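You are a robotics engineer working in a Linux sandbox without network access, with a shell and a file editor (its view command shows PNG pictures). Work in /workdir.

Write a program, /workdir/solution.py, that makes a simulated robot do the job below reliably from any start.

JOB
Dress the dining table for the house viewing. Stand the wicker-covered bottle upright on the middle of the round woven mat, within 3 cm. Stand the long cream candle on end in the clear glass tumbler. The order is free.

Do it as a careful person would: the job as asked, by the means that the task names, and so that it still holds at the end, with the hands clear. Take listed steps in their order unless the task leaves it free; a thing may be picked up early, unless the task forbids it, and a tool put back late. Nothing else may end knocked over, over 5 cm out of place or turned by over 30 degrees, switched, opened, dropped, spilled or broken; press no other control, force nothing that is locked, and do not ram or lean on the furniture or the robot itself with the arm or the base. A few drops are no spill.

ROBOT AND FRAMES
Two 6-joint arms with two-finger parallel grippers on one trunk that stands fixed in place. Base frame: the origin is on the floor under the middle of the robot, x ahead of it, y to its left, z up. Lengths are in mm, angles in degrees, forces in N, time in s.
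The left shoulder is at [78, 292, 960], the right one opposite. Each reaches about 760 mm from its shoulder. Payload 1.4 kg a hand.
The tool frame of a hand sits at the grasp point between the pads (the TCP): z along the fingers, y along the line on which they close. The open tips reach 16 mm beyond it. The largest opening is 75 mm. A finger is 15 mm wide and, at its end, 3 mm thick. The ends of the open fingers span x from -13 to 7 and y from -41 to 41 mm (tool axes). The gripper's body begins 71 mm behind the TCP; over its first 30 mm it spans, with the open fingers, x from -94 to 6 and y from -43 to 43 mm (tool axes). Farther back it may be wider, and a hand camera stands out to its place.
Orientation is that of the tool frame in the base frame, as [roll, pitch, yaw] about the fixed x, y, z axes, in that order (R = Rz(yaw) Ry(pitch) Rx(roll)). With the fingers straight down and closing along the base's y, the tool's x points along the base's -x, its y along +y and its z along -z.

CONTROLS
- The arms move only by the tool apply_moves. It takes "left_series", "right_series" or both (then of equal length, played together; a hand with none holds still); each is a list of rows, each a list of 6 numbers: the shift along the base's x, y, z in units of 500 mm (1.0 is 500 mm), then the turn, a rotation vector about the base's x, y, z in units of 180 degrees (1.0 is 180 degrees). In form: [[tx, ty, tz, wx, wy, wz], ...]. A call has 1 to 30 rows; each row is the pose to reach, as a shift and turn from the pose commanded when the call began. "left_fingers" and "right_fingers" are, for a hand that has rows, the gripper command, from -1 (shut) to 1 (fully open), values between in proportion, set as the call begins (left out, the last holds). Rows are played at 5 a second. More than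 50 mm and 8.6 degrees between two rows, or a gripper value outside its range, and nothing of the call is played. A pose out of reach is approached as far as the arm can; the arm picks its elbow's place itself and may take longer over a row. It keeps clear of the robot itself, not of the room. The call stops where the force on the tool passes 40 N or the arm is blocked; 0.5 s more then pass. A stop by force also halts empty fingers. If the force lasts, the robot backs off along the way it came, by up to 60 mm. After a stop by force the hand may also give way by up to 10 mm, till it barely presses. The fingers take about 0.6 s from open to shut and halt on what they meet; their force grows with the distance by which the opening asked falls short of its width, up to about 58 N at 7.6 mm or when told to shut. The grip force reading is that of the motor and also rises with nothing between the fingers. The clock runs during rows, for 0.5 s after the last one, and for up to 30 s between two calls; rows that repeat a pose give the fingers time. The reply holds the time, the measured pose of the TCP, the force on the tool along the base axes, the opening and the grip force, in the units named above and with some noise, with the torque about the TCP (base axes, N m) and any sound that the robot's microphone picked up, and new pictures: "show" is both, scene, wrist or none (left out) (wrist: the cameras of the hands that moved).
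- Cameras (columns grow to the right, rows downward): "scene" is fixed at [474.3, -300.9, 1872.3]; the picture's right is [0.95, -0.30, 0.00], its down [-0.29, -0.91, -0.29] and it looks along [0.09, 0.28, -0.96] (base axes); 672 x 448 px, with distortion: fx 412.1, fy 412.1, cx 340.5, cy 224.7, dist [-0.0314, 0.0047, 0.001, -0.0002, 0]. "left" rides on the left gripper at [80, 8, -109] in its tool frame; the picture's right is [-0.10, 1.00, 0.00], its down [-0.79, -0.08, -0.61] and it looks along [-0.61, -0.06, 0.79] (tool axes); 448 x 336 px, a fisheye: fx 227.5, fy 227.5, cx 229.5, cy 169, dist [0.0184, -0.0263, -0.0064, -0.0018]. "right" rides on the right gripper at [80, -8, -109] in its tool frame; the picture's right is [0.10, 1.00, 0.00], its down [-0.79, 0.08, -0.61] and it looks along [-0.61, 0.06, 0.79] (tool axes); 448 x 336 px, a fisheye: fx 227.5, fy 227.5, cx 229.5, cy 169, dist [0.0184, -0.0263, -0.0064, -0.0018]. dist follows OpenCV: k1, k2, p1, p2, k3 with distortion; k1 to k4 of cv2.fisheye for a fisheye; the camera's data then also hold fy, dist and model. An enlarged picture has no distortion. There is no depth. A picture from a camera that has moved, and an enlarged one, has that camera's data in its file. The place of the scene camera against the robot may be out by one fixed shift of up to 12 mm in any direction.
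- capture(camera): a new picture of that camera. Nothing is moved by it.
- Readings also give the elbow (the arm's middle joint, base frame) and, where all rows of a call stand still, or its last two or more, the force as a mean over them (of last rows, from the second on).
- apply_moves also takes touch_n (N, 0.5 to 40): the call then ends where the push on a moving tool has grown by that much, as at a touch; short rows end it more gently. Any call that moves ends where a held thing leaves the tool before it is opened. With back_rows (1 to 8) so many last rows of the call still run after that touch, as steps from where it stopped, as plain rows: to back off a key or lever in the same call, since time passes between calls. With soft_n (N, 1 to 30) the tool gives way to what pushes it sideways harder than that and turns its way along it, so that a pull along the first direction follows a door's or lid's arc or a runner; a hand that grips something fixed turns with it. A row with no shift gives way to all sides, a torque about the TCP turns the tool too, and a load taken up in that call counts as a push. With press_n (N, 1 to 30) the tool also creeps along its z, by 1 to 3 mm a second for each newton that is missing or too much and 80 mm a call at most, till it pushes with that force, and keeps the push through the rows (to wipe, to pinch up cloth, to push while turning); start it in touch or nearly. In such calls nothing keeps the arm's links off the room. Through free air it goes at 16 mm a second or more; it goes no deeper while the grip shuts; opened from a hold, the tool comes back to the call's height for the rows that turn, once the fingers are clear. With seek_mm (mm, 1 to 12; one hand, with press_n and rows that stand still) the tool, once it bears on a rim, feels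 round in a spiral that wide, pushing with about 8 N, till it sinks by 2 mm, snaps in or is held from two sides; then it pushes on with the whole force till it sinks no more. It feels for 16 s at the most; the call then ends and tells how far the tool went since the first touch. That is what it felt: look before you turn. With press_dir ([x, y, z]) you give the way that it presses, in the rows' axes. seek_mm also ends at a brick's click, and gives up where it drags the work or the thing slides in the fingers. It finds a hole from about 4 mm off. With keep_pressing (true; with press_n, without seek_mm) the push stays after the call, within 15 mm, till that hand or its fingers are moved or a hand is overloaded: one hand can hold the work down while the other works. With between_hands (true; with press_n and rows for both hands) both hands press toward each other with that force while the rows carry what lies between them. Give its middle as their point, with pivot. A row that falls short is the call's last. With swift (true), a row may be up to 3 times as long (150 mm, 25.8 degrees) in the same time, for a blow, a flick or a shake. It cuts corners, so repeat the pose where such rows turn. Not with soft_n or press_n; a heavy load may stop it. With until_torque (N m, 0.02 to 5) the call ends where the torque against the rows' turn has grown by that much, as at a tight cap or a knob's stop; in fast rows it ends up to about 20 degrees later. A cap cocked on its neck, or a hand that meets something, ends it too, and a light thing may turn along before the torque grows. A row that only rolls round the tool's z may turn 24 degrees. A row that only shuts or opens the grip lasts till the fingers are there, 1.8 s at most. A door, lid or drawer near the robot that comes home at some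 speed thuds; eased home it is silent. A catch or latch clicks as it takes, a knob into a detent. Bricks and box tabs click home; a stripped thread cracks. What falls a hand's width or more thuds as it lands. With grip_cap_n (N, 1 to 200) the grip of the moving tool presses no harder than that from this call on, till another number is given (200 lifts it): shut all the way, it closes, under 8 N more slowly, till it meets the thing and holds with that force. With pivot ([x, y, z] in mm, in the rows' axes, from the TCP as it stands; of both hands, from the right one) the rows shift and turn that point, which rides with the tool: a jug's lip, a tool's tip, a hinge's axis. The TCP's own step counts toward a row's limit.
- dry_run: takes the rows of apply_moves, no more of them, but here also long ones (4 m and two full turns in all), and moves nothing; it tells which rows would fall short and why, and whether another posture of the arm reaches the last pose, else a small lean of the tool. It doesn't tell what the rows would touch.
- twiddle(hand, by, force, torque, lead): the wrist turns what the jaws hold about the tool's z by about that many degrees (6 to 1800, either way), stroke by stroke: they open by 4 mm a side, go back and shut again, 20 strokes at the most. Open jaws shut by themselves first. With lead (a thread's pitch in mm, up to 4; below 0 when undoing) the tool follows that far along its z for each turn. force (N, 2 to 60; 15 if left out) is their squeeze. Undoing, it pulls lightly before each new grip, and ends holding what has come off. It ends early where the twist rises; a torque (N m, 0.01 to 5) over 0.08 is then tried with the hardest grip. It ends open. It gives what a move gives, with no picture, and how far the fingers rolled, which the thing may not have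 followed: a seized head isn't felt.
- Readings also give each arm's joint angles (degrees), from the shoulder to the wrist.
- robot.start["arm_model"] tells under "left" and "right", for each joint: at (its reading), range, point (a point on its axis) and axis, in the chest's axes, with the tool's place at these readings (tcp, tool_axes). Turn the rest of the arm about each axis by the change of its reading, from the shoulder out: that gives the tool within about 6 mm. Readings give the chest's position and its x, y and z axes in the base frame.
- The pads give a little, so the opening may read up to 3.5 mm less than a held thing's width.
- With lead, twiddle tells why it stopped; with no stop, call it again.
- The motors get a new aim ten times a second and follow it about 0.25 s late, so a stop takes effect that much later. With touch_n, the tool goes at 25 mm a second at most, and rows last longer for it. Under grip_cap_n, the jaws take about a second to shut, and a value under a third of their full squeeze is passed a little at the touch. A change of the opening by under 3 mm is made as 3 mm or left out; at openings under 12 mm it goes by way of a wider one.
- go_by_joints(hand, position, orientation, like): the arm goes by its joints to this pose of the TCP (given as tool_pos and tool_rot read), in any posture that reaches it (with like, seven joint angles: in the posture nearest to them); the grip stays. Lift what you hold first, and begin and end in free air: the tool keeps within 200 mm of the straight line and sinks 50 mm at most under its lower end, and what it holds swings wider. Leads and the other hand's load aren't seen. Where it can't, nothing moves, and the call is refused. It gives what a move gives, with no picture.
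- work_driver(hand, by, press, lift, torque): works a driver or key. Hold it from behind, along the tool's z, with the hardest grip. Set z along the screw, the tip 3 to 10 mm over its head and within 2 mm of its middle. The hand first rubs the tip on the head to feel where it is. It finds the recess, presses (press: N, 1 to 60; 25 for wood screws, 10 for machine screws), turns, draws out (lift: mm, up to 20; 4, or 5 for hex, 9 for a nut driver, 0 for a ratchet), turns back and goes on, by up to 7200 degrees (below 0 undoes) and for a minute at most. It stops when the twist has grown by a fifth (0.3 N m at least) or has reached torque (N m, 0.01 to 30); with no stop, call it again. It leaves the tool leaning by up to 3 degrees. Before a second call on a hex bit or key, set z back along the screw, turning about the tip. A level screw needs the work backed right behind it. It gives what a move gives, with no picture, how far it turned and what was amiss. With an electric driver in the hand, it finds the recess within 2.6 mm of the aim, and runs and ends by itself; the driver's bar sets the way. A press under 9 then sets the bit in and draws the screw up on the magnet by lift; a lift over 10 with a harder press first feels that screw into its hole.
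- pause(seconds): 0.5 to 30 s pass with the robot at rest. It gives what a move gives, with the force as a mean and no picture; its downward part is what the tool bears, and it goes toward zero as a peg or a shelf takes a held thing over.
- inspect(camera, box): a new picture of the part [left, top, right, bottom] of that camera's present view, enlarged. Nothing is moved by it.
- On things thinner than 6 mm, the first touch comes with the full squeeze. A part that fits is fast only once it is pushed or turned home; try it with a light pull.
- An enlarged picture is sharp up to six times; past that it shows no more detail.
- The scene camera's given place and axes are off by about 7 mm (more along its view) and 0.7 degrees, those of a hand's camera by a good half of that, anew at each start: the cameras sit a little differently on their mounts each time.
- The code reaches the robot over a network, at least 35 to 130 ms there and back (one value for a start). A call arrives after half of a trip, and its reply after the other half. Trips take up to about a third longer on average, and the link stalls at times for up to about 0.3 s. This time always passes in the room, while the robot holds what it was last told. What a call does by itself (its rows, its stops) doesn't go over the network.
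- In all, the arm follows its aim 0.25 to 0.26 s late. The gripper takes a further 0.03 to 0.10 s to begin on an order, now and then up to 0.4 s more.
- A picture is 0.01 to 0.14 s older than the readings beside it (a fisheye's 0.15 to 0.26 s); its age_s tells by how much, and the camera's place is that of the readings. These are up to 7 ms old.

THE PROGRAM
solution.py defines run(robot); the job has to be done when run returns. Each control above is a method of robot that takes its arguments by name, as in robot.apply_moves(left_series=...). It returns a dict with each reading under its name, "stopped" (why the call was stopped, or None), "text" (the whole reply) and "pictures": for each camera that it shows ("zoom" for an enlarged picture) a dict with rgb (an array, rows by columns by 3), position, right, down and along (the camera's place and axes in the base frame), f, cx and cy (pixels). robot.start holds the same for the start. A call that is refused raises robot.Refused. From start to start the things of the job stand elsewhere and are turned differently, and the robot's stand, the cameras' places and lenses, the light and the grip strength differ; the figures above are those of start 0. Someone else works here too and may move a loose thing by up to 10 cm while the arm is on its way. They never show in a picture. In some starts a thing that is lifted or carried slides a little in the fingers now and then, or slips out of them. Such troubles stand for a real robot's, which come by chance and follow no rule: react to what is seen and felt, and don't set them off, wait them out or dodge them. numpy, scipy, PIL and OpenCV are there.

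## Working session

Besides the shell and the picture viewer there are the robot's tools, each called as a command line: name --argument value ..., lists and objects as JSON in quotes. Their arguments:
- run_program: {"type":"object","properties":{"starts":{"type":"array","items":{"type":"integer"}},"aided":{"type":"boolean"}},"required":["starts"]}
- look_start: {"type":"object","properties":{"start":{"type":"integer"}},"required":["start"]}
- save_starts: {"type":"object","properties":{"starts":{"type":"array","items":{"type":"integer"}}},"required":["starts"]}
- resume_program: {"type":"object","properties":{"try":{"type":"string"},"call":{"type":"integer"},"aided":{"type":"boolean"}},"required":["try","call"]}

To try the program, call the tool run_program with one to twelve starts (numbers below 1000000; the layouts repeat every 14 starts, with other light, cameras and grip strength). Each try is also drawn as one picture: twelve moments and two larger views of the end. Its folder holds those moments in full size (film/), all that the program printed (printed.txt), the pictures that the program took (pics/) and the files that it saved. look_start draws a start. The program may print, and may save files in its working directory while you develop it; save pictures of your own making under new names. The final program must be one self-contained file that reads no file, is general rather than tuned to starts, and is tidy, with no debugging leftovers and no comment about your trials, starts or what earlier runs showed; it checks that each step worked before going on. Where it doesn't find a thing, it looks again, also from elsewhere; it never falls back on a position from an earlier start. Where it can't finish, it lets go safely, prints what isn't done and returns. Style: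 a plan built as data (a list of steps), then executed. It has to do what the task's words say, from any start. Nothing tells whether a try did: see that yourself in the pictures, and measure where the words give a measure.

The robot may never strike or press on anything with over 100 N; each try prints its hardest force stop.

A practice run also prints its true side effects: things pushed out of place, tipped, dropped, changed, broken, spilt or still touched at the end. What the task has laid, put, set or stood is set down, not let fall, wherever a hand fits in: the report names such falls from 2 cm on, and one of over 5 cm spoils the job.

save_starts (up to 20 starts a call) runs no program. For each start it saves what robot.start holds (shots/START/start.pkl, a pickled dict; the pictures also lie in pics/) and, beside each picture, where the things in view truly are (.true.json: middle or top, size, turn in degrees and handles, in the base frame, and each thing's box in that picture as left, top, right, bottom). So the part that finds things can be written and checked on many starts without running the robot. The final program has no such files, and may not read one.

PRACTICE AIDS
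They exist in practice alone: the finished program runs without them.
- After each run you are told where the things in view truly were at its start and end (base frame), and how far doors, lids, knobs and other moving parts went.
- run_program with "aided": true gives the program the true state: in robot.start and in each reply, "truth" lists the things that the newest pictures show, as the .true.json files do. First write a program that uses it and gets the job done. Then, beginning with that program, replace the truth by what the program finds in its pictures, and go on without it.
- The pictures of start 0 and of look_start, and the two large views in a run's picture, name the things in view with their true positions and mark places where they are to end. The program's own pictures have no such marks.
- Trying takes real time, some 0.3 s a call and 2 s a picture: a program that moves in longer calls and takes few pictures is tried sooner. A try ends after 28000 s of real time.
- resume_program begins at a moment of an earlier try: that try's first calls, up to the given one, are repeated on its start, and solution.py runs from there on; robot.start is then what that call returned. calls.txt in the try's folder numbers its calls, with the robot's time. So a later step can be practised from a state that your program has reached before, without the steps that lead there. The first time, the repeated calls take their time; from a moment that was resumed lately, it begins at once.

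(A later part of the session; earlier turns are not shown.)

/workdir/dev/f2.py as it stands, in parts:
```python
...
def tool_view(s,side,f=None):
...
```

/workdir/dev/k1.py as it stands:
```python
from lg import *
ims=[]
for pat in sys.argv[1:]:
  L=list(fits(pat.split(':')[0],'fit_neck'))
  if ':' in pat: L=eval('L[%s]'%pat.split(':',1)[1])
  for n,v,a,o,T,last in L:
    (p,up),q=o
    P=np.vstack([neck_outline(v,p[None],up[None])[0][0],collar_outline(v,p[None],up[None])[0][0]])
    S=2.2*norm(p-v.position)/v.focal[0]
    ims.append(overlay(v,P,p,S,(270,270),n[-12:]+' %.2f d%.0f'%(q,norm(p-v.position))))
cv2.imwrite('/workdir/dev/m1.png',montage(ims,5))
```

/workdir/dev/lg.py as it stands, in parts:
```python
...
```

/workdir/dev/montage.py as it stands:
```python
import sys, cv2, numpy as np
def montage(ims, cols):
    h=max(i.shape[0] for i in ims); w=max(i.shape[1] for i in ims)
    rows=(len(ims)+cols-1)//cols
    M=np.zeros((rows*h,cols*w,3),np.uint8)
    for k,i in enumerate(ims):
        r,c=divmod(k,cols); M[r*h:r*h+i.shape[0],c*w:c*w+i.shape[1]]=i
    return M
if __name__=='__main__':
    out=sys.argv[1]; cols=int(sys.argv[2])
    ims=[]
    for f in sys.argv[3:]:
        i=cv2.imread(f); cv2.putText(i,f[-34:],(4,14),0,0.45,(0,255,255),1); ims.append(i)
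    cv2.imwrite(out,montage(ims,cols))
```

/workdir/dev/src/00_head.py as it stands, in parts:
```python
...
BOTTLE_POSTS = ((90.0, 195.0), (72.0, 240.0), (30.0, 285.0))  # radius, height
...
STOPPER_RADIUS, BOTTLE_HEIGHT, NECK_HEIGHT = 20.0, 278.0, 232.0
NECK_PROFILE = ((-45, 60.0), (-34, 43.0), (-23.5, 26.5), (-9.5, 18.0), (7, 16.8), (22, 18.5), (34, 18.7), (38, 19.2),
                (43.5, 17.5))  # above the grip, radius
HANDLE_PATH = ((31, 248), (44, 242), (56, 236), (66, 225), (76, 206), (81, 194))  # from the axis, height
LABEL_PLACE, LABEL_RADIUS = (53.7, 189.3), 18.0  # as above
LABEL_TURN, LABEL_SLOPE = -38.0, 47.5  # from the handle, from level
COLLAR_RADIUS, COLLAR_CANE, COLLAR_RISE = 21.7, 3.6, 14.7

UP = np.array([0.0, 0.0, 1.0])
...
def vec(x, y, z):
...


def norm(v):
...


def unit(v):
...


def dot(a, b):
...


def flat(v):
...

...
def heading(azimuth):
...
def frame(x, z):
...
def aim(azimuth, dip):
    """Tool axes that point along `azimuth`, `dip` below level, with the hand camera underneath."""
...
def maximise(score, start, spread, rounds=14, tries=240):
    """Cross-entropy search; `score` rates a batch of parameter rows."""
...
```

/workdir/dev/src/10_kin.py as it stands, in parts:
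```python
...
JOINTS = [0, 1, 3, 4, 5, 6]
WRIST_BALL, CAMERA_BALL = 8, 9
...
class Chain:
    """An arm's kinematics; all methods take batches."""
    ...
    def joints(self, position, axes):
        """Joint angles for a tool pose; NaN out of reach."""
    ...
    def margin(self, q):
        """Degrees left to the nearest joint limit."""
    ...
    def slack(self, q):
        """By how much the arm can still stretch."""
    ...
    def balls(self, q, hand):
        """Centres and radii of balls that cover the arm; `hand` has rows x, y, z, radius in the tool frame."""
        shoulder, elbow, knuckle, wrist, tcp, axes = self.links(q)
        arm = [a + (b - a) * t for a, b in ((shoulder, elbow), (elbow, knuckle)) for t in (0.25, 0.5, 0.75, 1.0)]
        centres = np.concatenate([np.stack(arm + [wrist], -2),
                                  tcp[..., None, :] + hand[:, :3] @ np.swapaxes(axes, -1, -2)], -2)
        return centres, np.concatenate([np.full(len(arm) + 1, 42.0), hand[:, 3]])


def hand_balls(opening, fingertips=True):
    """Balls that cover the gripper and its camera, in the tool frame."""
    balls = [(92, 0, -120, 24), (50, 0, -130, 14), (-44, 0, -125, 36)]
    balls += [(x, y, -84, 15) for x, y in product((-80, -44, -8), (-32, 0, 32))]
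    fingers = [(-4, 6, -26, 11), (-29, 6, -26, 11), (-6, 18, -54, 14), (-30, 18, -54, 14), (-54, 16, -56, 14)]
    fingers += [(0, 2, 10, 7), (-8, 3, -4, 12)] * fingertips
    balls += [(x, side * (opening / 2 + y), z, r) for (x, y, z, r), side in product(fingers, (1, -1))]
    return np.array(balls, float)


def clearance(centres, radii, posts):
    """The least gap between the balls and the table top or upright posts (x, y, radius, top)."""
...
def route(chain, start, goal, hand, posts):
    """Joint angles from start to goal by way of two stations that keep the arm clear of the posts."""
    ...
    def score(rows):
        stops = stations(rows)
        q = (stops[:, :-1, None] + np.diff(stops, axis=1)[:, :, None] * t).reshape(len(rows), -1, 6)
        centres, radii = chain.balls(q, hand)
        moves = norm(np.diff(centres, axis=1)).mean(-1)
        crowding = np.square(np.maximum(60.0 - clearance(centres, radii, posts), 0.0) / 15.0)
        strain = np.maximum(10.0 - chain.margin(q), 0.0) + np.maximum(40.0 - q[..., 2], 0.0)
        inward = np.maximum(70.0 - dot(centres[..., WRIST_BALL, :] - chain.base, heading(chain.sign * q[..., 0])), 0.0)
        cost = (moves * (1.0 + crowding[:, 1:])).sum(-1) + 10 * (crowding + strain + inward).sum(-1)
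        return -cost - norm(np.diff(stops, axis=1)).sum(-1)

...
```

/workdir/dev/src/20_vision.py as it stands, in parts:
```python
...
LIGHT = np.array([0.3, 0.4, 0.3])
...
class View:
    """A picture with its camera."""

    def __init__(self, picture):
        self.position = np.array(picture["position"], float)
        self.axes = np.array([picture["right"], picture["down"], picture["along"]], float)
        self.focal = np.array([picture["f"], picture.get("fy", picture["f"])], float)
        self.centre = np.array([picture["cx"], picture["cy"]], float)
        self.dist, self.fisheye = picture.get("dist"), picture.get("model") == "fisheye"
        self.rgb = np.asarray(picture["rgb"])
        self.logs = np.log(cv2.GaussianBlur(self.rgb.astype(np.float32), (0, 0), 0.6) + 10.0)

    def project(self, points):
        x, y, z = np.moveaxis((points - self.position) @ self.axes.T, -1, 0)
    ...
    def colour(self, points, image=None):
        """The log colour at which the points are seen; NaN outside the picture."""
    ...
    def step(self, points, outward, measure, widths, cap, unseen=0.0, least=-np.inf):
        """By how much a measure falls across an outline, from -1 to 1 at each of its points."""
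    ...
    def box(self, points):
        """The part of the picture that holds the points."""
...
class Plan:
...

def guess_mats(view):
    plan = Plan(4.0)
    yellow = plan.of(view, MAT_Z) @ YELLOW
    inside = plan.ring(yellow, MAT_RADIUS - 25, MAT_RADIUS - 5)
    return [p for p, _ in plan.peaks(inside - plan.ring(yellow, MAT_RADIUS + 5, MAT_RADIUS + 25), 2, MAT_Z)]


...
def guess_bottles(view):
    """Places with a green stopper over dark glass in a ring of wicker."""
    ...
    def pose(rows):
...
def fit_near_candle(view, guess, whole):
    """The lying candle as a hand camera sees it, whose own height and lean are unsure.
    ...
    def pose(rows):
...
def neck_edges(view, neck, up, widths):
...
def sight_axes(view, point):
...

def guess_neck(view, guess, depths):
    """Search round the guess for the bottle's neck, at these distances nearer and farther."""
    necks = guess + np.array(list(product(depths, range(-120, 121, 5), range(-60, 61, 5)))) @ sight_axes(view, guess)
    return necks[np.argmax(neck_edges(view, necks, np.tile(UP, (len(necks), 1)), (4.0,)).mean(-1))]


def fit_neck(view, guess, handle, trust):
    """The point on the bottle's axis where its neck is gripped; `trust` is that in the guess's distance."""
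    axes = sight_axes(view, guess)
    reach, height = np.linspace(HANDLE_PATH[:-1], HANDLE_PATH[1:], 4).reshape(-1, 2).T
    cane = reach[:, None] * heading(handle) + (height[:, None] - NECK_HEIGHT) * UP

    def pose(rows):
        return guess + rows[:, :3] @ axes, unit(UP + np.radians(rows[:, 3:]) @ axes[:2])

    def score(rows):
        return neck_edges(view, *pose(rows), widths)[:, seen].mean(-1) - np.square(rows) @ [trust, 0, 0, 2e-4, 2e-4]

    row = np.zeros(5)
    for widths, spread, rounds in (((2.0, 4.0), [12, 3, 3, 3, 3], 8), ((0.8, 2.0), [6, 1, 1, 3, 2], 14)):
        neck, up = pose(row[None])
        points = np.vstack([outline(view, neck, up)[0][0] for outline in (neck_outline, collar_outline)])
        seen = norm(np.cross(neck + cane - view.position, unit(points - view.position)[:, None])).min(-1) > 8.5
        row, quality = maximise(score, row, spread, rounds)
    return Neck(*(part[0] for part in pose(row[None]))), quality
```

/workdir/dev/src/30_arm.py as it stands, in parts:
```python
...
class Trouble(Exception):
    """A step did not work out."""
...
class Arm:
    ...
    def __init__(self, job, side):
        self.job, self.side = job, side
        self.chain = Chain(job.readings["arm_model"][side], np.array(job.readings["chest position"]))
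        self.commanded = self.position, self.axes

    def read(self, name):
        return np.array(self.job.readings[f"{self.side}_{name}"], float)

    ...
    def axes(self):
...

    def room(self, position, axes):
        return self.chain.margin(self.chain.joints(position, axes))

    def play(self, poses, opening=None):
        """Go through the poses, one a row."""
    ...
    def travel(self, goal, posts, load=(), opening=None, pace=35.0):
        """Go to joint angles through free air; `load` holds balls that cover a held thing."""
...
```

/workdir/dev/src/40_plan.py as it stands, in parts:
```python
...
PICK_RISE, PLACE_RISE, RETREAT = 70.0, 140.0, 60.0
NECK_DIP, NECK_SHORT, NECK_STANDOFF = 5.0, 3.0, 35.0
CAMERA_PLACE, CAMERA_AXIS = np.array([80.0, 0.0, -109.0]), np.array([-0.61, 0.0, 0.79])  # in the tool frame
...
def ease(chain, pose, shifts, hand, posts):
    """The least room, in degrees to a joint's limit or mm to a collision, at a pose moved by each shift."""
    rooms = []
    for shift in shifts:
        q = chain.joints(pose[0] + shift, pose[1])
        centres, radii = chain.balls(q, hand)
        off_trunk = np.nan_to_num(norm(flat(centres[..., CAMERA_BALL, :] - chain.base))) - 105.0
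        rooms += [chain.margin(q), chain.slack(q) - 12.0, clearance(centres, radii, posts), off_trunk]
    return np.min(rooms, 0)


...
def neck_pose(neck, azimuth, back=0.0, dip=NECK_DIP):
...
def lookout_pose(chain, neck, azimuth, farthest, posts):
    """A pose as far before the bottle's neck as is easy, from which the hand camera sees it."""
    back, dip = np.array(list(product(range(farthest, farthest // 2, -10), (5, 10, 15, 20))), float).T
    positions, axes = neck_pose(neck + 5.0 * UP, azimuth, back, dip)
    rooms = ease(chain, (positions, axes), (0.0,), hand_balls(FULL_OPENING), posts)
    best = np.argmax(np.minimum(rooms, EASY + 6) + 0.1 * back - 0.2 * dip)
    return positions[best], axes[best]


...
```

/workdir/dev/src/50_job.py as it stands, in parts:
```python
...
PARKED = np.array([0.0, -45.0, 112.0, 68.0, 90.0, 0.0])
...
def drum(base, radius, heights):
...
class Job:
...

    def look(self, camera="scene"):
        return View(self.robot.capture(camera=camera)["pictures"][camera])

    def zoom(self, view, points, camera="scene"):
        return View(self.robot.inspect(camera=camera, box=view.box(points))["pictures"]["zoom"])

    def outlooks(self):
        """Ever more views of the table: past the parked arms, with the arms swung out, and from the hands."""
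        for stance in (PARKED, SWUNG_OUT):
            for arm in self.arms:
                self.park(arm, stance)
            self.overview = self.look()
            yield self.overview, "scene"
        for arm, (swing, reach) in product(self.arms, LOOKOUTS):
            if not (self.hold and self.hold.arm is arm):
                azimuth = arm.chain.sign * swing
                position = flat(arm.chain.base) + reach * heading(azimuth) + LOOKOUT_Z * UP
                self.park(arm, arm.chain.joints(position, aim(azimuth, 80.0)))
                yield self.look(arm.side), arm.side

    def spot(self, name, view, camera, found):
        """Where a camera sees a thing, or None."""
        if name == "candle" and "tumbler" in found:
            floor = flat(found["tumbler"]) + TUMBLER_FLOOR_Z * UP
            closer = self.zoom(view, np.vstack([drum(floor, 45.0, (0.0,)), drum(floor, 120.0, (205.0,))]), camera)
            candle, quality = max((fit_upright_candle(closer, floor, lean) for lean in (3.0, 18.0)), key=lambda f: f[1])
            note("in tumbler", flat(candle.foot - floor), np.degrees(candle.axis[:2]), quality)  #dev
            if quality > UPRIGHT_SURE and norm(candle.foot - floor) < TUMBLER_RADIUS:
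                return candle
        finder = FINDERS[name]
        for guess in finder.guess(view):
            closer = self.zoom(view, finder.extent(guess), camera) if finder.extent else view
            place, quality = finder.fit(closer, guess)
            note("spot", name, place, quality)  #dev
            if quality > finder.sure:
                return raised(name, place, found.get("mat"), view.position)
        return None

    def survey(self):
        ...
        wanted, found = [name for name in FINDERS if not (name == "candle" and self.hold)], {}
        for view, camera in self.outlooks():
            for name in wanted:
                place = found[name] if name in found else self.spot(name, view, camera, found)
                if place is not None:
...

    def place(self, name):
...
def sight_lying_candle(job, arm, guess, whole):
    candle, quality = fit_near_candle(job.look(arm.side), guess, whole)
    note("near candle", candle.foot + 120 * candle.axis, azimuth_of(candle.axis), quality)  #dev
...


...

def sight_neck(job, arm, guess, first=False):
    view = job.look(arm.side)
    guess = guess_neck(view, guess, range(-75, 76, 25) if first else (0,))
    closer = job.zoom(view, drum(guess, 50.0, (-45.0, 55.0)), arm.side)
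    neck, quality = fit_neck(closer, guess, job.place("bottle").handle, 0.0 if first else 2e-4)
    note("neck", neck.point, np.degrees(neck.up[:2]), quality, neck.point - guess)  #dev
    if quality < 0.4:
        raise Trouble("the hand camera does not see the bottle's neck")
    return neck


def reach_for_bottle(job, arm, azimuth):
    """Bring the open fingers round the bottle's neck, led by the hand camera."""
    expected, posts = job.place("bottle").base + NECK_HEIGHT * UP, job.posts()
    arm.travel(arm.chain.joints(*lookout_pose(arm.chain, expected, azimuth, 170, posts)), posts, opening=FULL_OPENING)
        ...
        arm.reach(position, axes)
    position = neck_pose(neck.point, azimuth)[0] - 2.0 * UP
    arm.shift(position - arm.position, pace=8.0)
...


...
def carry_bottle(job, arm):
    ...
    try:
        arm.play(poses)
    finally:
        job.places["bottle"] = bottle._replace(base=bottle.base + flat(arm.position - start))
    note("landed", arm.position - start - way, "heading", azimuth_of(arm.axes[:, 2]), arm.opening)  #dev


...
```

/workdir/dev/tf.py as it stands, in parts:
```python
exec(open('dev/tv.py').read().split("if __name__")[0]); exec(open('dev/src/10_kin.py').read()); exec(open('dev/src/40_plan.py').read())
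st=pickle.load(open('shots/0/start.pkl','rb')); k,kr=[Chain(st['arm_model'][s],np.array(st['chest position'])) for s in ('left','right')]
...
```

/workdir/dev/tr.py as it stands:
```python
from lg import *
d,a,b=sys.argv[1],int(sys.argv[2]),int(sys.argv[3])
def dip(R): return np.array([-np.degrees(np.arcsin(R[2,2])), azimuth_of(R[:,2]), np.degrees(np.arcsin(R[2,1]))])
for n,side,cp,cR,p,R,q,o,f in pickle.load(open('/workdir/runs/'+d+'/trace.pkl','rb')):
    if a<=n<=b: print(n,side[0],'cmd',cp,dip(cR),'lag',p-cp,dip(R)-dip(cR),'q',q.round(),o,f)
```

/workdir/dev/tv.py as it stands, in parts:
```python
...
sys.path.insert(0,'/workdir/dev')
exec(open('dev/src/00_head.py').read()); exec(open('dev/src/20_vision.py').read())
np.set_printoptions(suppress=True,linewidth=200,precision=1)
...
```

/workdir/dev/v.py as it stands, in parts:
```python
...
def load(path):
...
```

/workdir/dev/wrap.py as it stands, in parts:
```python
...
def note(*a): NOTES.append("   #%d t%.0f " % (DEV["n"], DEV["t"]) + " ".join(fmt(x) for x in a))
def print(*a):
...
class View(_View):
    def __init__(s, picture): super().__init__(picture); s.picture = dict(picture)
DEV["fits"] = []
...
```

```bash
cd /workdir/dev && python - <<'E'
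p='src/00_head.py'; s=open(p).read()
i=s.index('NECK_PROFILE ='); j=s.index('HANDLE_PATH =')
s=s[:i]+'''NECK_PROFILE = ((-44.7, 58.9), (-33.7, 42.8), (-23.2, 27.6), (-9.2, 18.6), (7, 17.2), (22, 18.9), (34, 19.1), (38, 19.1),
                (44.8, 16.4))  # above the grip, radius
'''+s[j:]
s=s.replace("21.7, 3.6, 14.7","20.3, 4.1, 15.0")
open(p,'w').write(s)
p='src/20_vision.py'; s=open(p).read()
s=s.replace('''    """A picture with its camera."""

    def __init__(self, picture):
        self.position = np.array(picture["position"], float)
''','''    """A picture with its camera, which sits off its given place by `error`."""

    def __init__(self, picture, camera="scene", error=0.0):
        self.camera, self.error = camera, error
        self.position = np.array(picture["position"], float) + error
''')
s=s.replace('''def guess_mats(view):''','''def finger_outline(opening):
    """Points round the fingers as the hand camera sees them, and the outward direction at each, in the tool frame."""
    back, up = np.linspace(2.0, 50.0, 17), np.linspace(3.0, 40.0, 12)
    thickness = 3.0 + 0.13 * back + 0.29 * np.maximum(back - 24.0, 0.0)
    edges = [(vec(7.0, thickness, 16.0 - back), (0.0, 1.0, 0.3)), (vec(-8.0 - 0.67 * up, 0.0, 16.0 - up), (0.0, -1.0, 0.0)),
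             (vec(np.linspace(5.0, -7.0, 4), 0.0, 16.0), (0.0, -1.0, 0.0)), (vec(7.0, [1.5] * 4, 16.0), (0.6, 0.0, 0.8))]
    points = np.vstack([points for points, _ in edges]) + [0.0, opening / 2, 0.0]
    outward = unit(np.vstack([np.tile(outward, (len(points), 1)) for points, outward in edges]))
    return (np.vstack([part, part * [1.0, -1.0, 1.0]]) for part in (points, outward))


def fit_fingers(view, tcp, axes, opening):
    """How far the hand camera sits off its given place, in the tool frame, told by where it sees the fingers."""
    points, outward = finger_outline(opening)

    def score(rows, widths):
        edges = view.step(tcp + (points - rows[:, None]) @ axes.T, outward @ axes.T, -LIGHT, widths, 0.3)
        return edges.mean(-1) - 1e-4 * np.square(rows).sum(-1)

    start = maximise(lambda rows: score(rows, (2.0, 4.0)), np.zeros(3), [4, 4, 5], 8)[0]
    return maximise(lambda rows: score(rows, (0.4, 1.0)), start, [1.5] * 3, 10)


def guess_mats(view):''')
open(p,'w').write(s)
E
cat > f5.py <<'E'
from f2 import *
for d,s in (('027_start0',0),('027_start1',1),('027_start6',6),('027_start10',10)):
  for side in ('left','right'):
    out=''
    for n,f in enumerate(sorted(glob.glob('/workdir/runs/'+d+'/pics/*_%s.png'%side))[:7]):
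        v=tool_view(s,side,f)
        r,q=max((fit_fingers(v,np.zeros(3),np.eye(3),o) for o in ((75.,52.) if side=='left' else (75.,))),key=lambda x:x[1]); out+=' %s %.2f |'%(r,q)
    print(s,side,out)
E
python f5.py
```

```text
0 left  [-6.5 -0.3  1.7] 0.66 | [-6.5 -0.3  2. ] 0.83 | [-6.5 -0.3  2.2] 0.83 | [-6.6 -0.4  2.5] 0.83 | [-6.6 -0.3  2.4] 0.83 | [-6.2 -0.7  2.6] 0.39 | [-6.3 -0.5  2.3] 0.41 |
0 right  [-6.4 -0.4 15.6] 0.52 | [-0.6 -4.1  7.2] 0.95 | [-0.5 -4.1  7.1] 0.96 | [-0.6 -4.2  7.4] 0.97 | [-0.6 -4.2  7.4] 0.97 |
1 left  [-1.1  2.2  0.4] 0.71 | [-1.3  2.2  1.1] 0.82 | [-1.7  2.1  2. ] 0.85 | [-1.7  2.1  2. ] 0.85 | [-1.2  2.1  1. ] 0.76 | [-1.7  2.1  1.8] 0.74 | [-1.8  2.1  2.1] 0.73 |
1 right  [-6.9  1.2  7.8] 0.32 | [-5.4  0.3  4.8] 0.92 | [-5.5  0.3  4.9] 0.93 | [-5.9  0.2  6.3] 0.91 | [-5.5  0.3  4.9] 0.92 | [-5.5  0.3  4.9] 0.93 | [-5.6  0.2  5.4] 0.82 |
6 left  [-2.8  0.8 -1.3] 0.67 | [-2.7  0.8 -1.1] 0.79 | [-3.2  0.7 -0.4] 0.79 | [-3.3  0.7  0.1] 0.79 |
6 right  [1.8 0.6 4.7] 0.53 | [1.3 0.6 7.3] 0.82 | [1.5 0.6 6.5] 0.87 | [1.6 0.6 6.3] 0.89 | [1.5 0.6 6.7] 0.88 | [1.4 0.6 7.2] 0.88 |
10 left  [ 4.6  5.4 -2.9] 0.67 | [ 4.5  5.2 -2.3] 0.84 | [ 4.1  5.2 -1.6] 0.86 | [ 4.2  5.1 -2. ] 0.83 | [ 4.4  5.2 -2.3] 0.68 | [ 3.8  5.1 -1. ] 0.77 | [ 3.9  5.1 -1.4] 0.76 |
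10 right  [9.2 7.9 0.9] 0.25 | [1.6 1.8 2.6] 0.92 | [1.6 1.8 2.6] 0.94 | [1.4 1.8 3.4] 0.79 | [1.5 1.8 2.8] 0.94 |
```

```bash
cd /workdir/dev && python tr.py 028_start4 0 4; head -12 ../runs/028_start4/notes.txt; python tr.py 028_start9 0 35; python k1.py 028_start9 028_start4:0:1; python montage.py m2.png 3 $(ls ../runs/028_start9/pics/*_right.png | sed -n '2p;4p;6p')
```

```text
1 l cmd [ 234.1  300.  1096.6] [45. -0.  0.] lag [-1.3  0.3 -1.2] [ 0.2 -0.4 -0.3] q [ -1. -45. 112.  68.  89.  -0.] 74.9 [ 1.   1.2 -0.3]
2 r cmd [ 234.1 -299.9 1096.6] [45.  0.  0.] lag [ -77.4  -93.3 -100.6] [  4.6 -12.7  19.6] q [-82. -44. 132.  75.  53. -32.] 74.9 [1.5 0.1 1.1]
3 r cmd [ 234.1 -299.9 1096.6] [45.  0.  0.] lag [-1.1  4.3 -5.1] [1.1 1.1 0.2] q [  2. -45. 113.  68.  90.   1.] 74.9 [-0.1 -3.6  0.2]
trouble: the right arm fell short
trouble: the mat is not to be seen
   #4 t9       TRUE candle [489.0, 251.0, 761.0] 12.00 0 [750.0, 772.0]
   #4 t9       TRUE demi [434.0, -386.0, 883.0] 46.00 0 [750.0, 1016.0]
   #4 t9       TRUE tumbler [488.0, 373.0, 796.0] -148.00 0 [750.0, 842.0]
   #4 t9       TRUE seagrass [541.0, -42.0, 759.0] -91.00 0 [756.0, 762.0]
   #4 t9       TRUE stopper [433.0, -385.0, 1014.0] 46.00 0 [1000.0, 1028.0]
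   #4 t9 spot mat [541.8 -55.3 762. ] 0.64
   #5 t9 spot bottle ([ 416.7 -406.2  750. ] 351.00) 0.71
   #6 t9 spot tumbler [495.5 374.7 842. ] 0.98
   #7 t9 in tumbler [-41.1   0.3   0. ] [ 9.9 -0.2] 0.44
   #8 t9 spot candle ([385.4 228.2 760. ] [1.  0.2 0. ]) 0.92
1 l cmd [ 234.2  299.9 1096.6] [45. -0.  0.] lag [-0.1 -0.6 -1.6] [-0.1 -0.1  0. ] q [  0. -45. 112.  68.  90.   0.] 75.1 [ 1.1  2.4 -1.5]
2 r cmd [ 234.1 -300.  1096.6] [45.  0.  0.] lag [-2.2  0.9 -3.1] [0.9 0.6 0.5] q [ -0. -45. 112.  69.  89.   0.] 75.1 [ 0.7 -2.2 -2.7]
8 r cmd [ 329.6 -433.7  987. ] [20.  18.7  0. ] lag [-0.2 -3.1  0.7] [ 0.1 -0.7 -0.6] q [-53. -19. 139.  19.  27. -46.] 75.1 [-1.9 -1.2  1.5]
11 r cmd [ 329.6 -433.7  987. ] [20.  18.7  0. ] lag [-0.2 -3.   0.6] [ 0.1 -0.8 -0.6] q [-53. -19. 139.  19.  27. -46.] 75.1 [-1.  -0.2  1.5]
12 r cmd [ 329.6 -433.7  987. ] [20.  18.7  0. ] lag [-0.3 -2.9  0.5] [ 0.1 -0.7 -0.5] q [-53. -19. 139.  19.  27. -46.] 75.1 [-1.6 -2.   0.7]
13 r cmd [ 276.1 -451.1 1007.6] [20.  18.7  0. ] lag [-0.5  1.8 -2.7] [ 0.4 -0.   0.2] q [-67. -16. 128.  56.  21. -77.] 75.1 [ 1.8  2.8 -2.7]
14 r cmd [ 234.1 -300.  1096.6] [45.  0.  0.] lag [-0.8  0.4 -4.4] [ 0.9  0.4 -0.1] q [ -0. -45. 113.  68.  90.  -0.] 75.1 [ 0.1 -2.1 -1.7]
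20 r cmd [ 329.6 -433.7  987. ] [20.  18.7 -0. ] lag [ 0.  -3.3  1.7] [ 0.2 -0.9 -0.6] q [-53. -20. 138.  19.  28. -45.] 75.1 [-1.1 -0.5  2.2]
23 r cmd [ 318.4 -440.   967.8] [20.  18.7  0. ] lag [ 2.2 -1.5  2.9] [ 0.2 -0.7 -0.6] q [-56. -18. 141.  19.  26. -50.] 75.1 [0.6 0.6 0.6]
26 r cmd [ 332.9 -434.6  954.7] [ 4.7 19.7  5.5] lag [ 0.9 -0.8  0.3] [ 0.3 -0.3 -0. ] q [-58.  -8. 157. -38.  14. -15.] 75.1 [ 0.4 -1.   1.5]
27 r cmd [ 334.3 -435.4  957.4] [ 4.7 19.4  5. ] lag [ 0.5  0.4 -0.5] [ 0.   0.1 -0. ] q [-57.  -8. 158. -40.  14. -14.] 75.1 [-0.5 -1.9 -0.2]
30 r cmd [ 334.3 -435.4  957.4] [ 4.7 19.4  5. ] lag [ 0.5  0.4 -0.5] [-0.   0.2 -0. ] q [-57.  -8. 158. -40.  14. -14.] 75.1 [ 0.  -2.  -0.1]
31 r cmd [ 334.3 -435.4  957.4] [ 4.7 19.4  5. ] lag [ 0.5  0.5 -0.6] [-0.   0.1 -0. ] q [-57.  -8. 158. -40.  14. -14.] 75.1 [ 0.8 -1.6 -0.4]
32 r cmd [ 323.  -439.4  958.4] [ 4.7 19.4  5. ] lag [ 0.1  1.6 -3. ] [ 0.3 -0.2  0.6] q [-60. -10. 157. -32.  12. -19.] 75.1 [ 0.6  0.7 -1.7]
33 r cmd [ 234.1 -300.  1096.6] [45.  0.  0.] lag [ -31.4 -171.6  -89.8] [-26.3 -34.4  16.8] q [-81. -61. 155.  23.  47.  -1.] 75.1 [ 1.2 -0.8 -1.3]
34 r cmd [ 329.6 -433.7  987. ] [20.  18.7 -0. ] lag [-3.2  1.6 -1.6] [ 0.8 -1.   1. ] q [-53. -20. 139.  20.  28. -44.] 75.1 [-1.   1.4 -1.1]
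```

View /workdir/dev/m1.png

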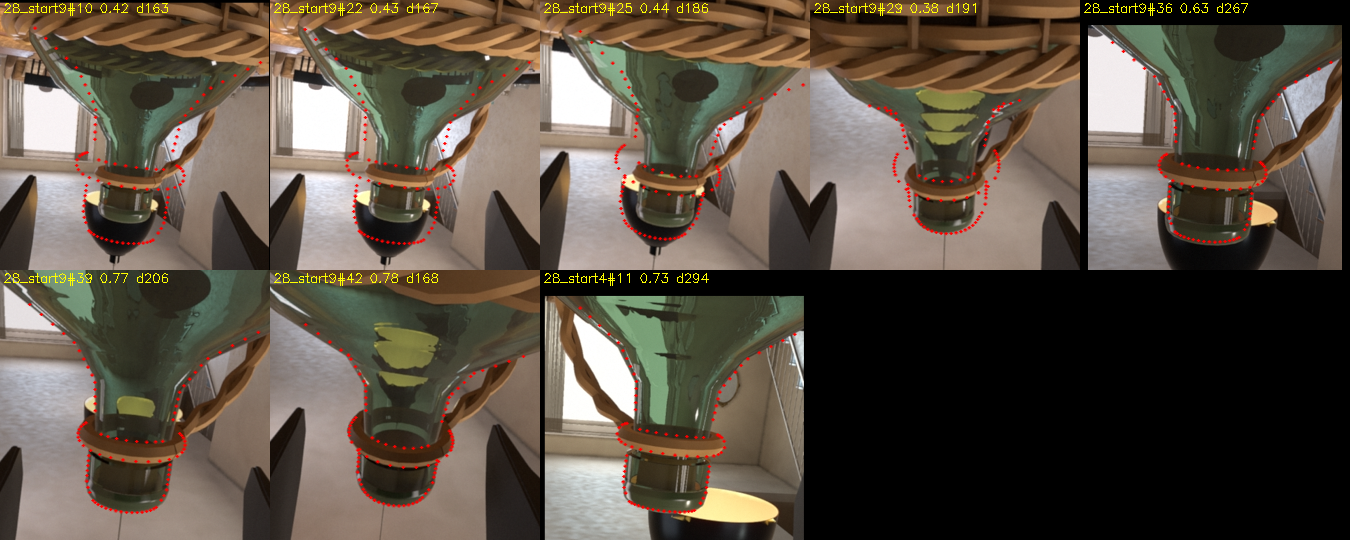

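View /workdir/dev/m2.png

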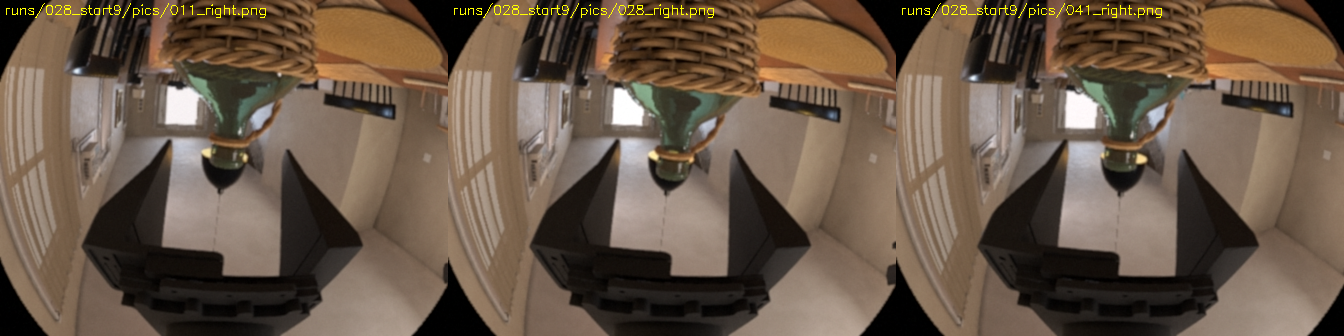

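```bash
cd /workdir/dev && cat > r1.py <<'E'
from lg import *
exec(open('src/50_job.py').read().split('class Job')[0])
s=pickle.load(open('/workdir/shots/4/start.pkl','rb'))
ch=Chain(s['arm_model']['right'],np.array(s['chest position']))
b=guess_bottles(View(s['pictures']['scene']))[0]; print(b)
posts=[(*b[:2],r,750+h) for r,h in BOTTLE_POSTS]
for q0,posts in ((np.array(s['right_joint angles'])[JOINTS],posts),(np.array([-60,-10,157,-32,12,-19.]),[(447,-392,r,750+h) for r,h in BOTTLE_POSTS])):
    st=route(ch,q0,PARKED,hand_balls(75),posts); print(st)
    for a,b in zip(st,st[1:]):
        for q in np.linspace(a,b,5)[:-1]:
            c,r=ch.balls(q,hand_balls(75)); print('  ',q.round(),'tcp',ch.pose(q)[0].round(),'cam',(c[CAMERA_BALL]-ch.base).round(),'wrist',(c[WRIST_BALL]-ch.base).round(),clearance(c,r,posts).round())
E
python r1.py
```

```text
[ 418. -405.  750.]
[[-29.6   9.9 115.   54.5  90.2 -29.8]
 [-83.8 -52.9 137.6  76.   52.6 -27.7]
 [-30.8 -46.3 119.4  71.4  71.4  -0.2]
 [  0.  -45.  112.   68.   90.    0. ]]
   [-30.  10. 115.  54.  90. -30.] tcp [ 279. -450.  889.] cam [ 126. -150.   48.] wrist [ 262. -149.   95.] -26.0
   [-43.  -6. 121.  60.  81. -29.] tcp [ 228. -450.  930.] cam [  58. -135.   73.] wrist [ 181. -169.  140.] 51.0
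   [-57. -21. 126.  65.  71. -29.] tcp [ 186. -431.  959.] cam [  5. -94.  84.] wrist [ 103. -157.  168.] 109.0
   [-70. -37. 132.  71.  62. -28.] tcp [ 160. -402.  977.] cam [-23. -40.  79.] wrist [  43. -121.  178.] 141.0
   [-84. -53. 138.  76.  53. -28.] tcp [ 153. -374.  982.] cam [-24.  14.  61.] wrist [  8. -72. 172.] 149.0
   [-71. -51. 133.  75.  57. -21.] tcp [ 165. -367.  999.] cam [-19.   7.  81.] wrist [ 26. -73. 191.] 149.0
   [-57. -50. 129.  74.  62. -14.] tcp [ 179. -359. 1017.] cam [-11.   4. 101.] wrist [ 44. -69. 211.] 149.0
   [-44. -48. 124.  73.  67.  -7.] tcp [ 195. -346. 1036.] cam [ -1.   5. 119.] wrist [ 62. -60. 231.] 150.0
   [-31. -46. 119.  71.  71.  -0.] tcp [ 211. -329. 1057.] cam [ 11.  10. 136.] wrist [ 76. -46. 251.] 146.0
   [-23. -46. 118.  71.  76.  -0.] tcp [ 217. -323. 1065.] cam [ 13.   6. 140.] wrist [ 82. -35. 259.] 143.0
   [-15. -46. 116.  70.  81.  -0.] tcp [ 223. -317. 1074.] cam [ 16.   3. 145.] wrist [ 86. -24. 268.] 141.0
   [ -8. -45. 114.  69.  85.  -0.] tcp [ 228. -309. 1085.] cam [ 20.   1. 151.] wrist [ 88. -12. 277.] 142.0
[[-60.  -10.  157.  -32.   12.  -19. ]
 [-62.2 -54.2 143.5  35.8  44.2  -8.9]
 [-37.5 -50.9 128.3  53.4  67.8  -5.5]
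 [  0.  -45.  112.   68.   90.    0. ]]
   [-60. -10. 157. -32.  12. -19.] tcp [ 324. -438.  958.] cam [ 141. -171.  -83.] wrist [ 112. -195.   56.] 32.0
   [-61. -21. 154. -15.  20. -16.] tcp [ 317. -446.  981.] cam [ 124. -157.  -49.] wrist [ 104. -184.   91.] 49.0
   [-61. -32. 150.   2.  28. -14.] tcp [ 301. -444. 1003.] cam [ 102. -133.  -16.] wrist [  91. -165.  124.] 61.0
   [-62. -43. 147.  19.  36. -11.] tcp [ 278. -432. 1020.] cam [ 78. -99.  14.] wrist [  73. -136.  153.] 83.0
   [-62. -54. 144.  36.  44.  -9.] tcp [ 247. -410. 1030.] cam [ 50. -55.  38.] wrist [ 52. -98. 175.] 110.0
   [-56. -53. 140.  40.  50.  -8.] tcp [ 249. -399. 1036.] cam [ 50. -47.  52.] wrist [ 60. -90. 189.] 112.0
   [-50. -53. 136.  45.  56.  -7.] tcp [ 250. -388. 1042.] cam [ 48. -38.  67.] wrist [ 68. -80. 203.] 116.0
   [-44. -52. 132.  49.  62.  -6.] tcp [ 248. -377. 1048.] cam [ 44. -30.  82.] wrist [ 73. -70. 216.] 123.0
   [-38. -51. 128.  53.  68.  -6.] tcp [ 243. -367. 1055.] cam [ 39. -23.  96.] wrist [ 77. -59. 230.] 132.0
   [-28. -49. 124.  57.  73.  -4.] tcp [ 244. -348. 1065.] cam [ 37. -15. 112.] wrist [ 84. -45. 244.] 139.0
   [-19. -48. 120.  61.  79.  -3.] tcp [ 243. -330. 1075.] cam [ 34.  -9. 127.] wrist [ 88. -30. 258.] 144.0
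   [ -9. -46. 116.  64.  84.  -1.] tcp [ 239. -314. 1085.] cam [ 29.  -4. 142.] wrist [ 89. -15. 272.] 153.0
```

```bash
cd /workdir/dev && python - <<'E'
p='src/10_kin.py'; s=open(p).read()
s=s.replace('''def hand_balls(''','''    def camera_room(self, centres):
        """How far the hand camera keeps off the shoulder and the upper arm."""
        camera = centres[..., CAMERA_BALL, :]
        off_shoulder = norm(flat(camera - self.base) + np.maximum(camera - self.base, 0.0) * UP) - 105.0
        return np.nan_to_num(np.minimum(off_shoulder, norm(centres[..., :4, :] - camera[..., None, :]).min(-1) - 75.0))


def hand_balls(''').replace('''hand[:, 3]])


    def camera_room''','''hand[:, 3]])

    def camera_room''')
s=s.replace('''        strain = np.maximum(10.0 - chain.margin(q), 0.0) + np.maximum(40.0 - q[..., 2], 0.0)
''','''        strain = (np.maximum(10.0 - chain.margin(q), 0.0) + np.maximum(40.0 - q[..., 2], 0.0)
                  + np.maximum(15.0 - chain.camera_room(centres), 0.0))
''')
open(p,'w').write(s)

p='src/40_plan.py'; s=open(p).read()
s=s.replace('''        off_trunk = np.nan_to_num(norm(flat(centres[..., CAMERA_BALL, :] - chain.base))) - 105.0
        rooms += [chain.margin(q), chain.slack(q) - 12.0, clearance(centres, radii, posts), off_trunk]
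''','''        rooms += [chain.margin(q), chain.slack(q) - 12.0, clearance(centres, radii, posts), chain.camera_room(centres)]
''')
s=s.replace("NECK_DIP, NECK_SHORT, NECK_STANDOFF = 5.0, 3.0, 35.0","NECK_DIP, NECK_SHORT, NECK_STANDOFF = 9.0, 9.0, 28.0")
s=s.replace("(5, 10, 15, 20))), float).T\n    positions, axes = neck_pose(neck + 5.0 * UP","(9, 15, 21))), float).T\n    positions, axes = neck_pose(neck + 5.0 * UP")
open(p,'w').write(s)

p='src/20_vision.py'; s=open(p).read()
i=s.index('def guess_neck'); j=s.index('def fit_neck')
s=s[:i]+'''def guess_neck(view, guess):
    """Search beside the guess, at its distance, for the bottle's neck."""
    necks = guess + np.array(list(product([0], range(-120, 121, 4), range(-60, 61, 4)))) @ sight_axes(view, guess)
    return necks[np.argmax(neck_edges(view, necks, np.tile(UP, (len(necks), 1)), (3.0,)).mean(-1))]


'''+s[j:]
open(p,'w').write(s)

p='src/30_arm.py'; s=open(p).read()
s=s.replace('''        self.commanded = self.position, self.axes

    def read(''','''        self.commanded = self.position, self.axes
        self.camera_error = np.zeros(3)  # in the tool frame

    def read(''')
s=s.replace('''    def room(self''','''    def look(self):
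        """A view from the hand camera, whose place on the hand is put right by the fingers that it shows."""
        picture = self.job.robot.capture(camera=self.side)["pictures"][self.side]
        error, quality = fit_fingers(View(picture), self.position, self.axes, self.opening)
        note("fingers", error, quality)  #dev
        if quality > 0.7:
            self.camera_error = error
        return View(picture, self.side, self.axes @ self.camera_error)

    def room(self''')
open(p,'w').write(s)

p='src/50_job.py'; s=open(p).read()
s=s.replace('''    def look(self, camera="scene"):
        return View(self.robot.capture(camera=camera)["pictures"][camera])

    def zoom(self, view, points, camera="scene"):
        return View(self.robot.inspect(camera=camera, box=view.box(points))["pictures"]["zoom"])
''','''    def look(self):
        return View(self.robot.capture(camera="scene")["pictures"]["scene"])

    def zoom(self, view, points):
        picture = self.robot.inspect(camera=view.camera, box=view.box(points))["pictures"]["zoom"]
        return View(picture, view.camera, view.error)
''')
s=s.replace('yield self.overview, "scene"','yield self.overview').replace("yield self.look(arm.side), arm.side","yield arm.look()")
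s=s.replace("def spot(self, name, view, camera, found)","def spot(self, name, view, found)").replace("(205.0,))]), camera)","(205.0,))]))").replace("finder.extent(guess), camera)","finder.extent(guess))")
s=s.replace("for view, camera in self.outlooks()","for view in self.outlooks()").replace("self.spot(name, view, camera, found)","self.spot(name, view, found)")
s=s.replace("fit_near_candle(job.look(arm.side), guess, whole)","fit_near_candle(arm.look(), guess, whole)")
i=s.index('def sight_neck'); j=s.index('def reach_for_bottle')
s=s[:i]+'''def sight_neck(job, arm, guess, first=False):
    """The bottle's neck as the hand camera sees it; at first sight it may be well nearer or farther than guessed."""
    view, handle = arm.look(), job.place("bottle").handle
    depths = (-80.0, -40.0, 0.0, 40.0, 80.0) if first else (0.0,)
    guesses = [guess_neck(view, guess + depth * unit(guess - view.position)) for depth in depths]
    closer = job.zoom(view, np.vstack([drum(guess, 45.0, (-45.0, 55.0)) for guess in guesses[first:]]))
    neck, quality = max((fit_neck(closer, guess, handle, 0.0 if first else 2e-4) for guess in guesses), key=lambda f: f[1])
    note("neck", neck.point, np.degrees(neck.up[:2]), quality, neck.point - guess)  #dev
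    if quality < 0.48:
        raise Trouble("the hand camera does not see the bottle's neck")
    return neck


'''+s[j:]
s=s.replace("position = neck_pose(neck.point, azimuth)[0] - 2.0 * UP","position = neck_pose(neck.point, azimuth)[0]")
s=s.replace('''    try:
        arm.play(poses)
''','''    lag = arm.commanded[0] - start
    try:
        arm.play([(position + lag * max(0.75 - 0.25 * row, 0.0), axes) for row, (position, axes) in enumerate(poses)])
''')
open(p,'w').write(s)
p='wrap.py'; s=open(p).read()
s=s.replace("def __init__(s, picture): super().__init__(picture); s.picture = dict(picture)","def __init__(s, picture, *a): super().__init__(picture, *a); s.picture = dict(picture, position=s.position)")
open(p,'w').write(s)
E
python r1.py | grep -v '^  '
cat > x_side.py <<'E'
# side view of the neck grip from the left hand
class Done(Exception): pass
_reach = reach_for_bottle
SIDE = {}
def side_view(job):
    neck = job.place("bottle").base + NECK_HEIGHT * UP
    v = job.arms[0].look(); return v, job.zoom(v, drum(SIDE.get("neck", neck) - 20 * heading(0.0), 75.0, (-50.0, 50.0)))
def reach_for_bottle(job, arm, azimuth):
    left = job.arms[0]; neck = job.place("bottle").base + NECK_HEIGHT * UP
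    best = None
    for dx, dy, az, dip in product((0, -40, -80, -120, -160), (220, 260, 300), (-90, -80, -70), (20, 30)):
        q = left.chain.joints(neck + vec(dx, dy, 15), aim(float(az), float(dip)))
        m = min(left.chain.margin(q), 10) - 0.03 * abs(dx) - 0.01 * dy
        if best is None or m > best[0]: best = m, q
    left.travel(best[1], job.posts())
    n = sight_neck(job, left, neck, True); n = sight_neck(job, left, n.point)
    SIDE.update(neck=n.point, up=n.up, az=azimuth)
    _reach(job, arm, azimuth)
_grip = grip_bottle
def grip_bottle(job, arm):
    _grip(job, arm)
    v, z = side_view(job)
    n, up, h = SIDE["neck"], SIDE["up"], heading(SIDE["az"])
    h = unit(h - dot(h, up) * up); y = np.cross(up, h)
    a, b = np.meshgrid(np.arange(50, -110, -0.3), np.arange(55, -45, -0.3))
    im = np.nan_to_num(np.exp(z.colour(n + a[..., None] * h + b[..., None] * up + 21 * y)) - 10)
    im = (im * 1.8).clip(0, 255).astype(np.uint8)[:, :, ::-1].copy()
    for k in range(-100, 51, 10): im[::5, int((50 - k) / 0.3)] = (0, 255, 255) if k == 0 else (0, 0, 255)
    for k in range(-40, 51, 10): im[int((55 - k) / 0.3), ::5] = (0, 255, 255) if k == 0 else (0, 0, 255)
    cv2.imwrite("side.png", im)
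    raise Done
_run2 = run
def run(robot):
    try: _run2(robot)
    except Done: pass
E
cd .. && dev/build.sh dev 1 dev/x_side.py
```

```text
[ 418. -405.  750.]
[[-29.6   9.9 115.   54.5  90.2 -29.8]
 [-59.2 -52.2 128.5  74.9  47.8 -62.7]
 [-22.6 -46.  116.8  71.7  73.6 -26.2]
 [  0.  -45.  112.   68.   90.    0. ]]
[[-60.  -10.  157.  -32.   12.  -19. ]
 [-63.8 -50.8 142.3  25.6  44.6 -17.8]
 [-27.  -46.  122.6  54.2  79.4  -5.6]
 [  0.  -45.  112.   68.   90.    0. ]]
1536 solution.py
```

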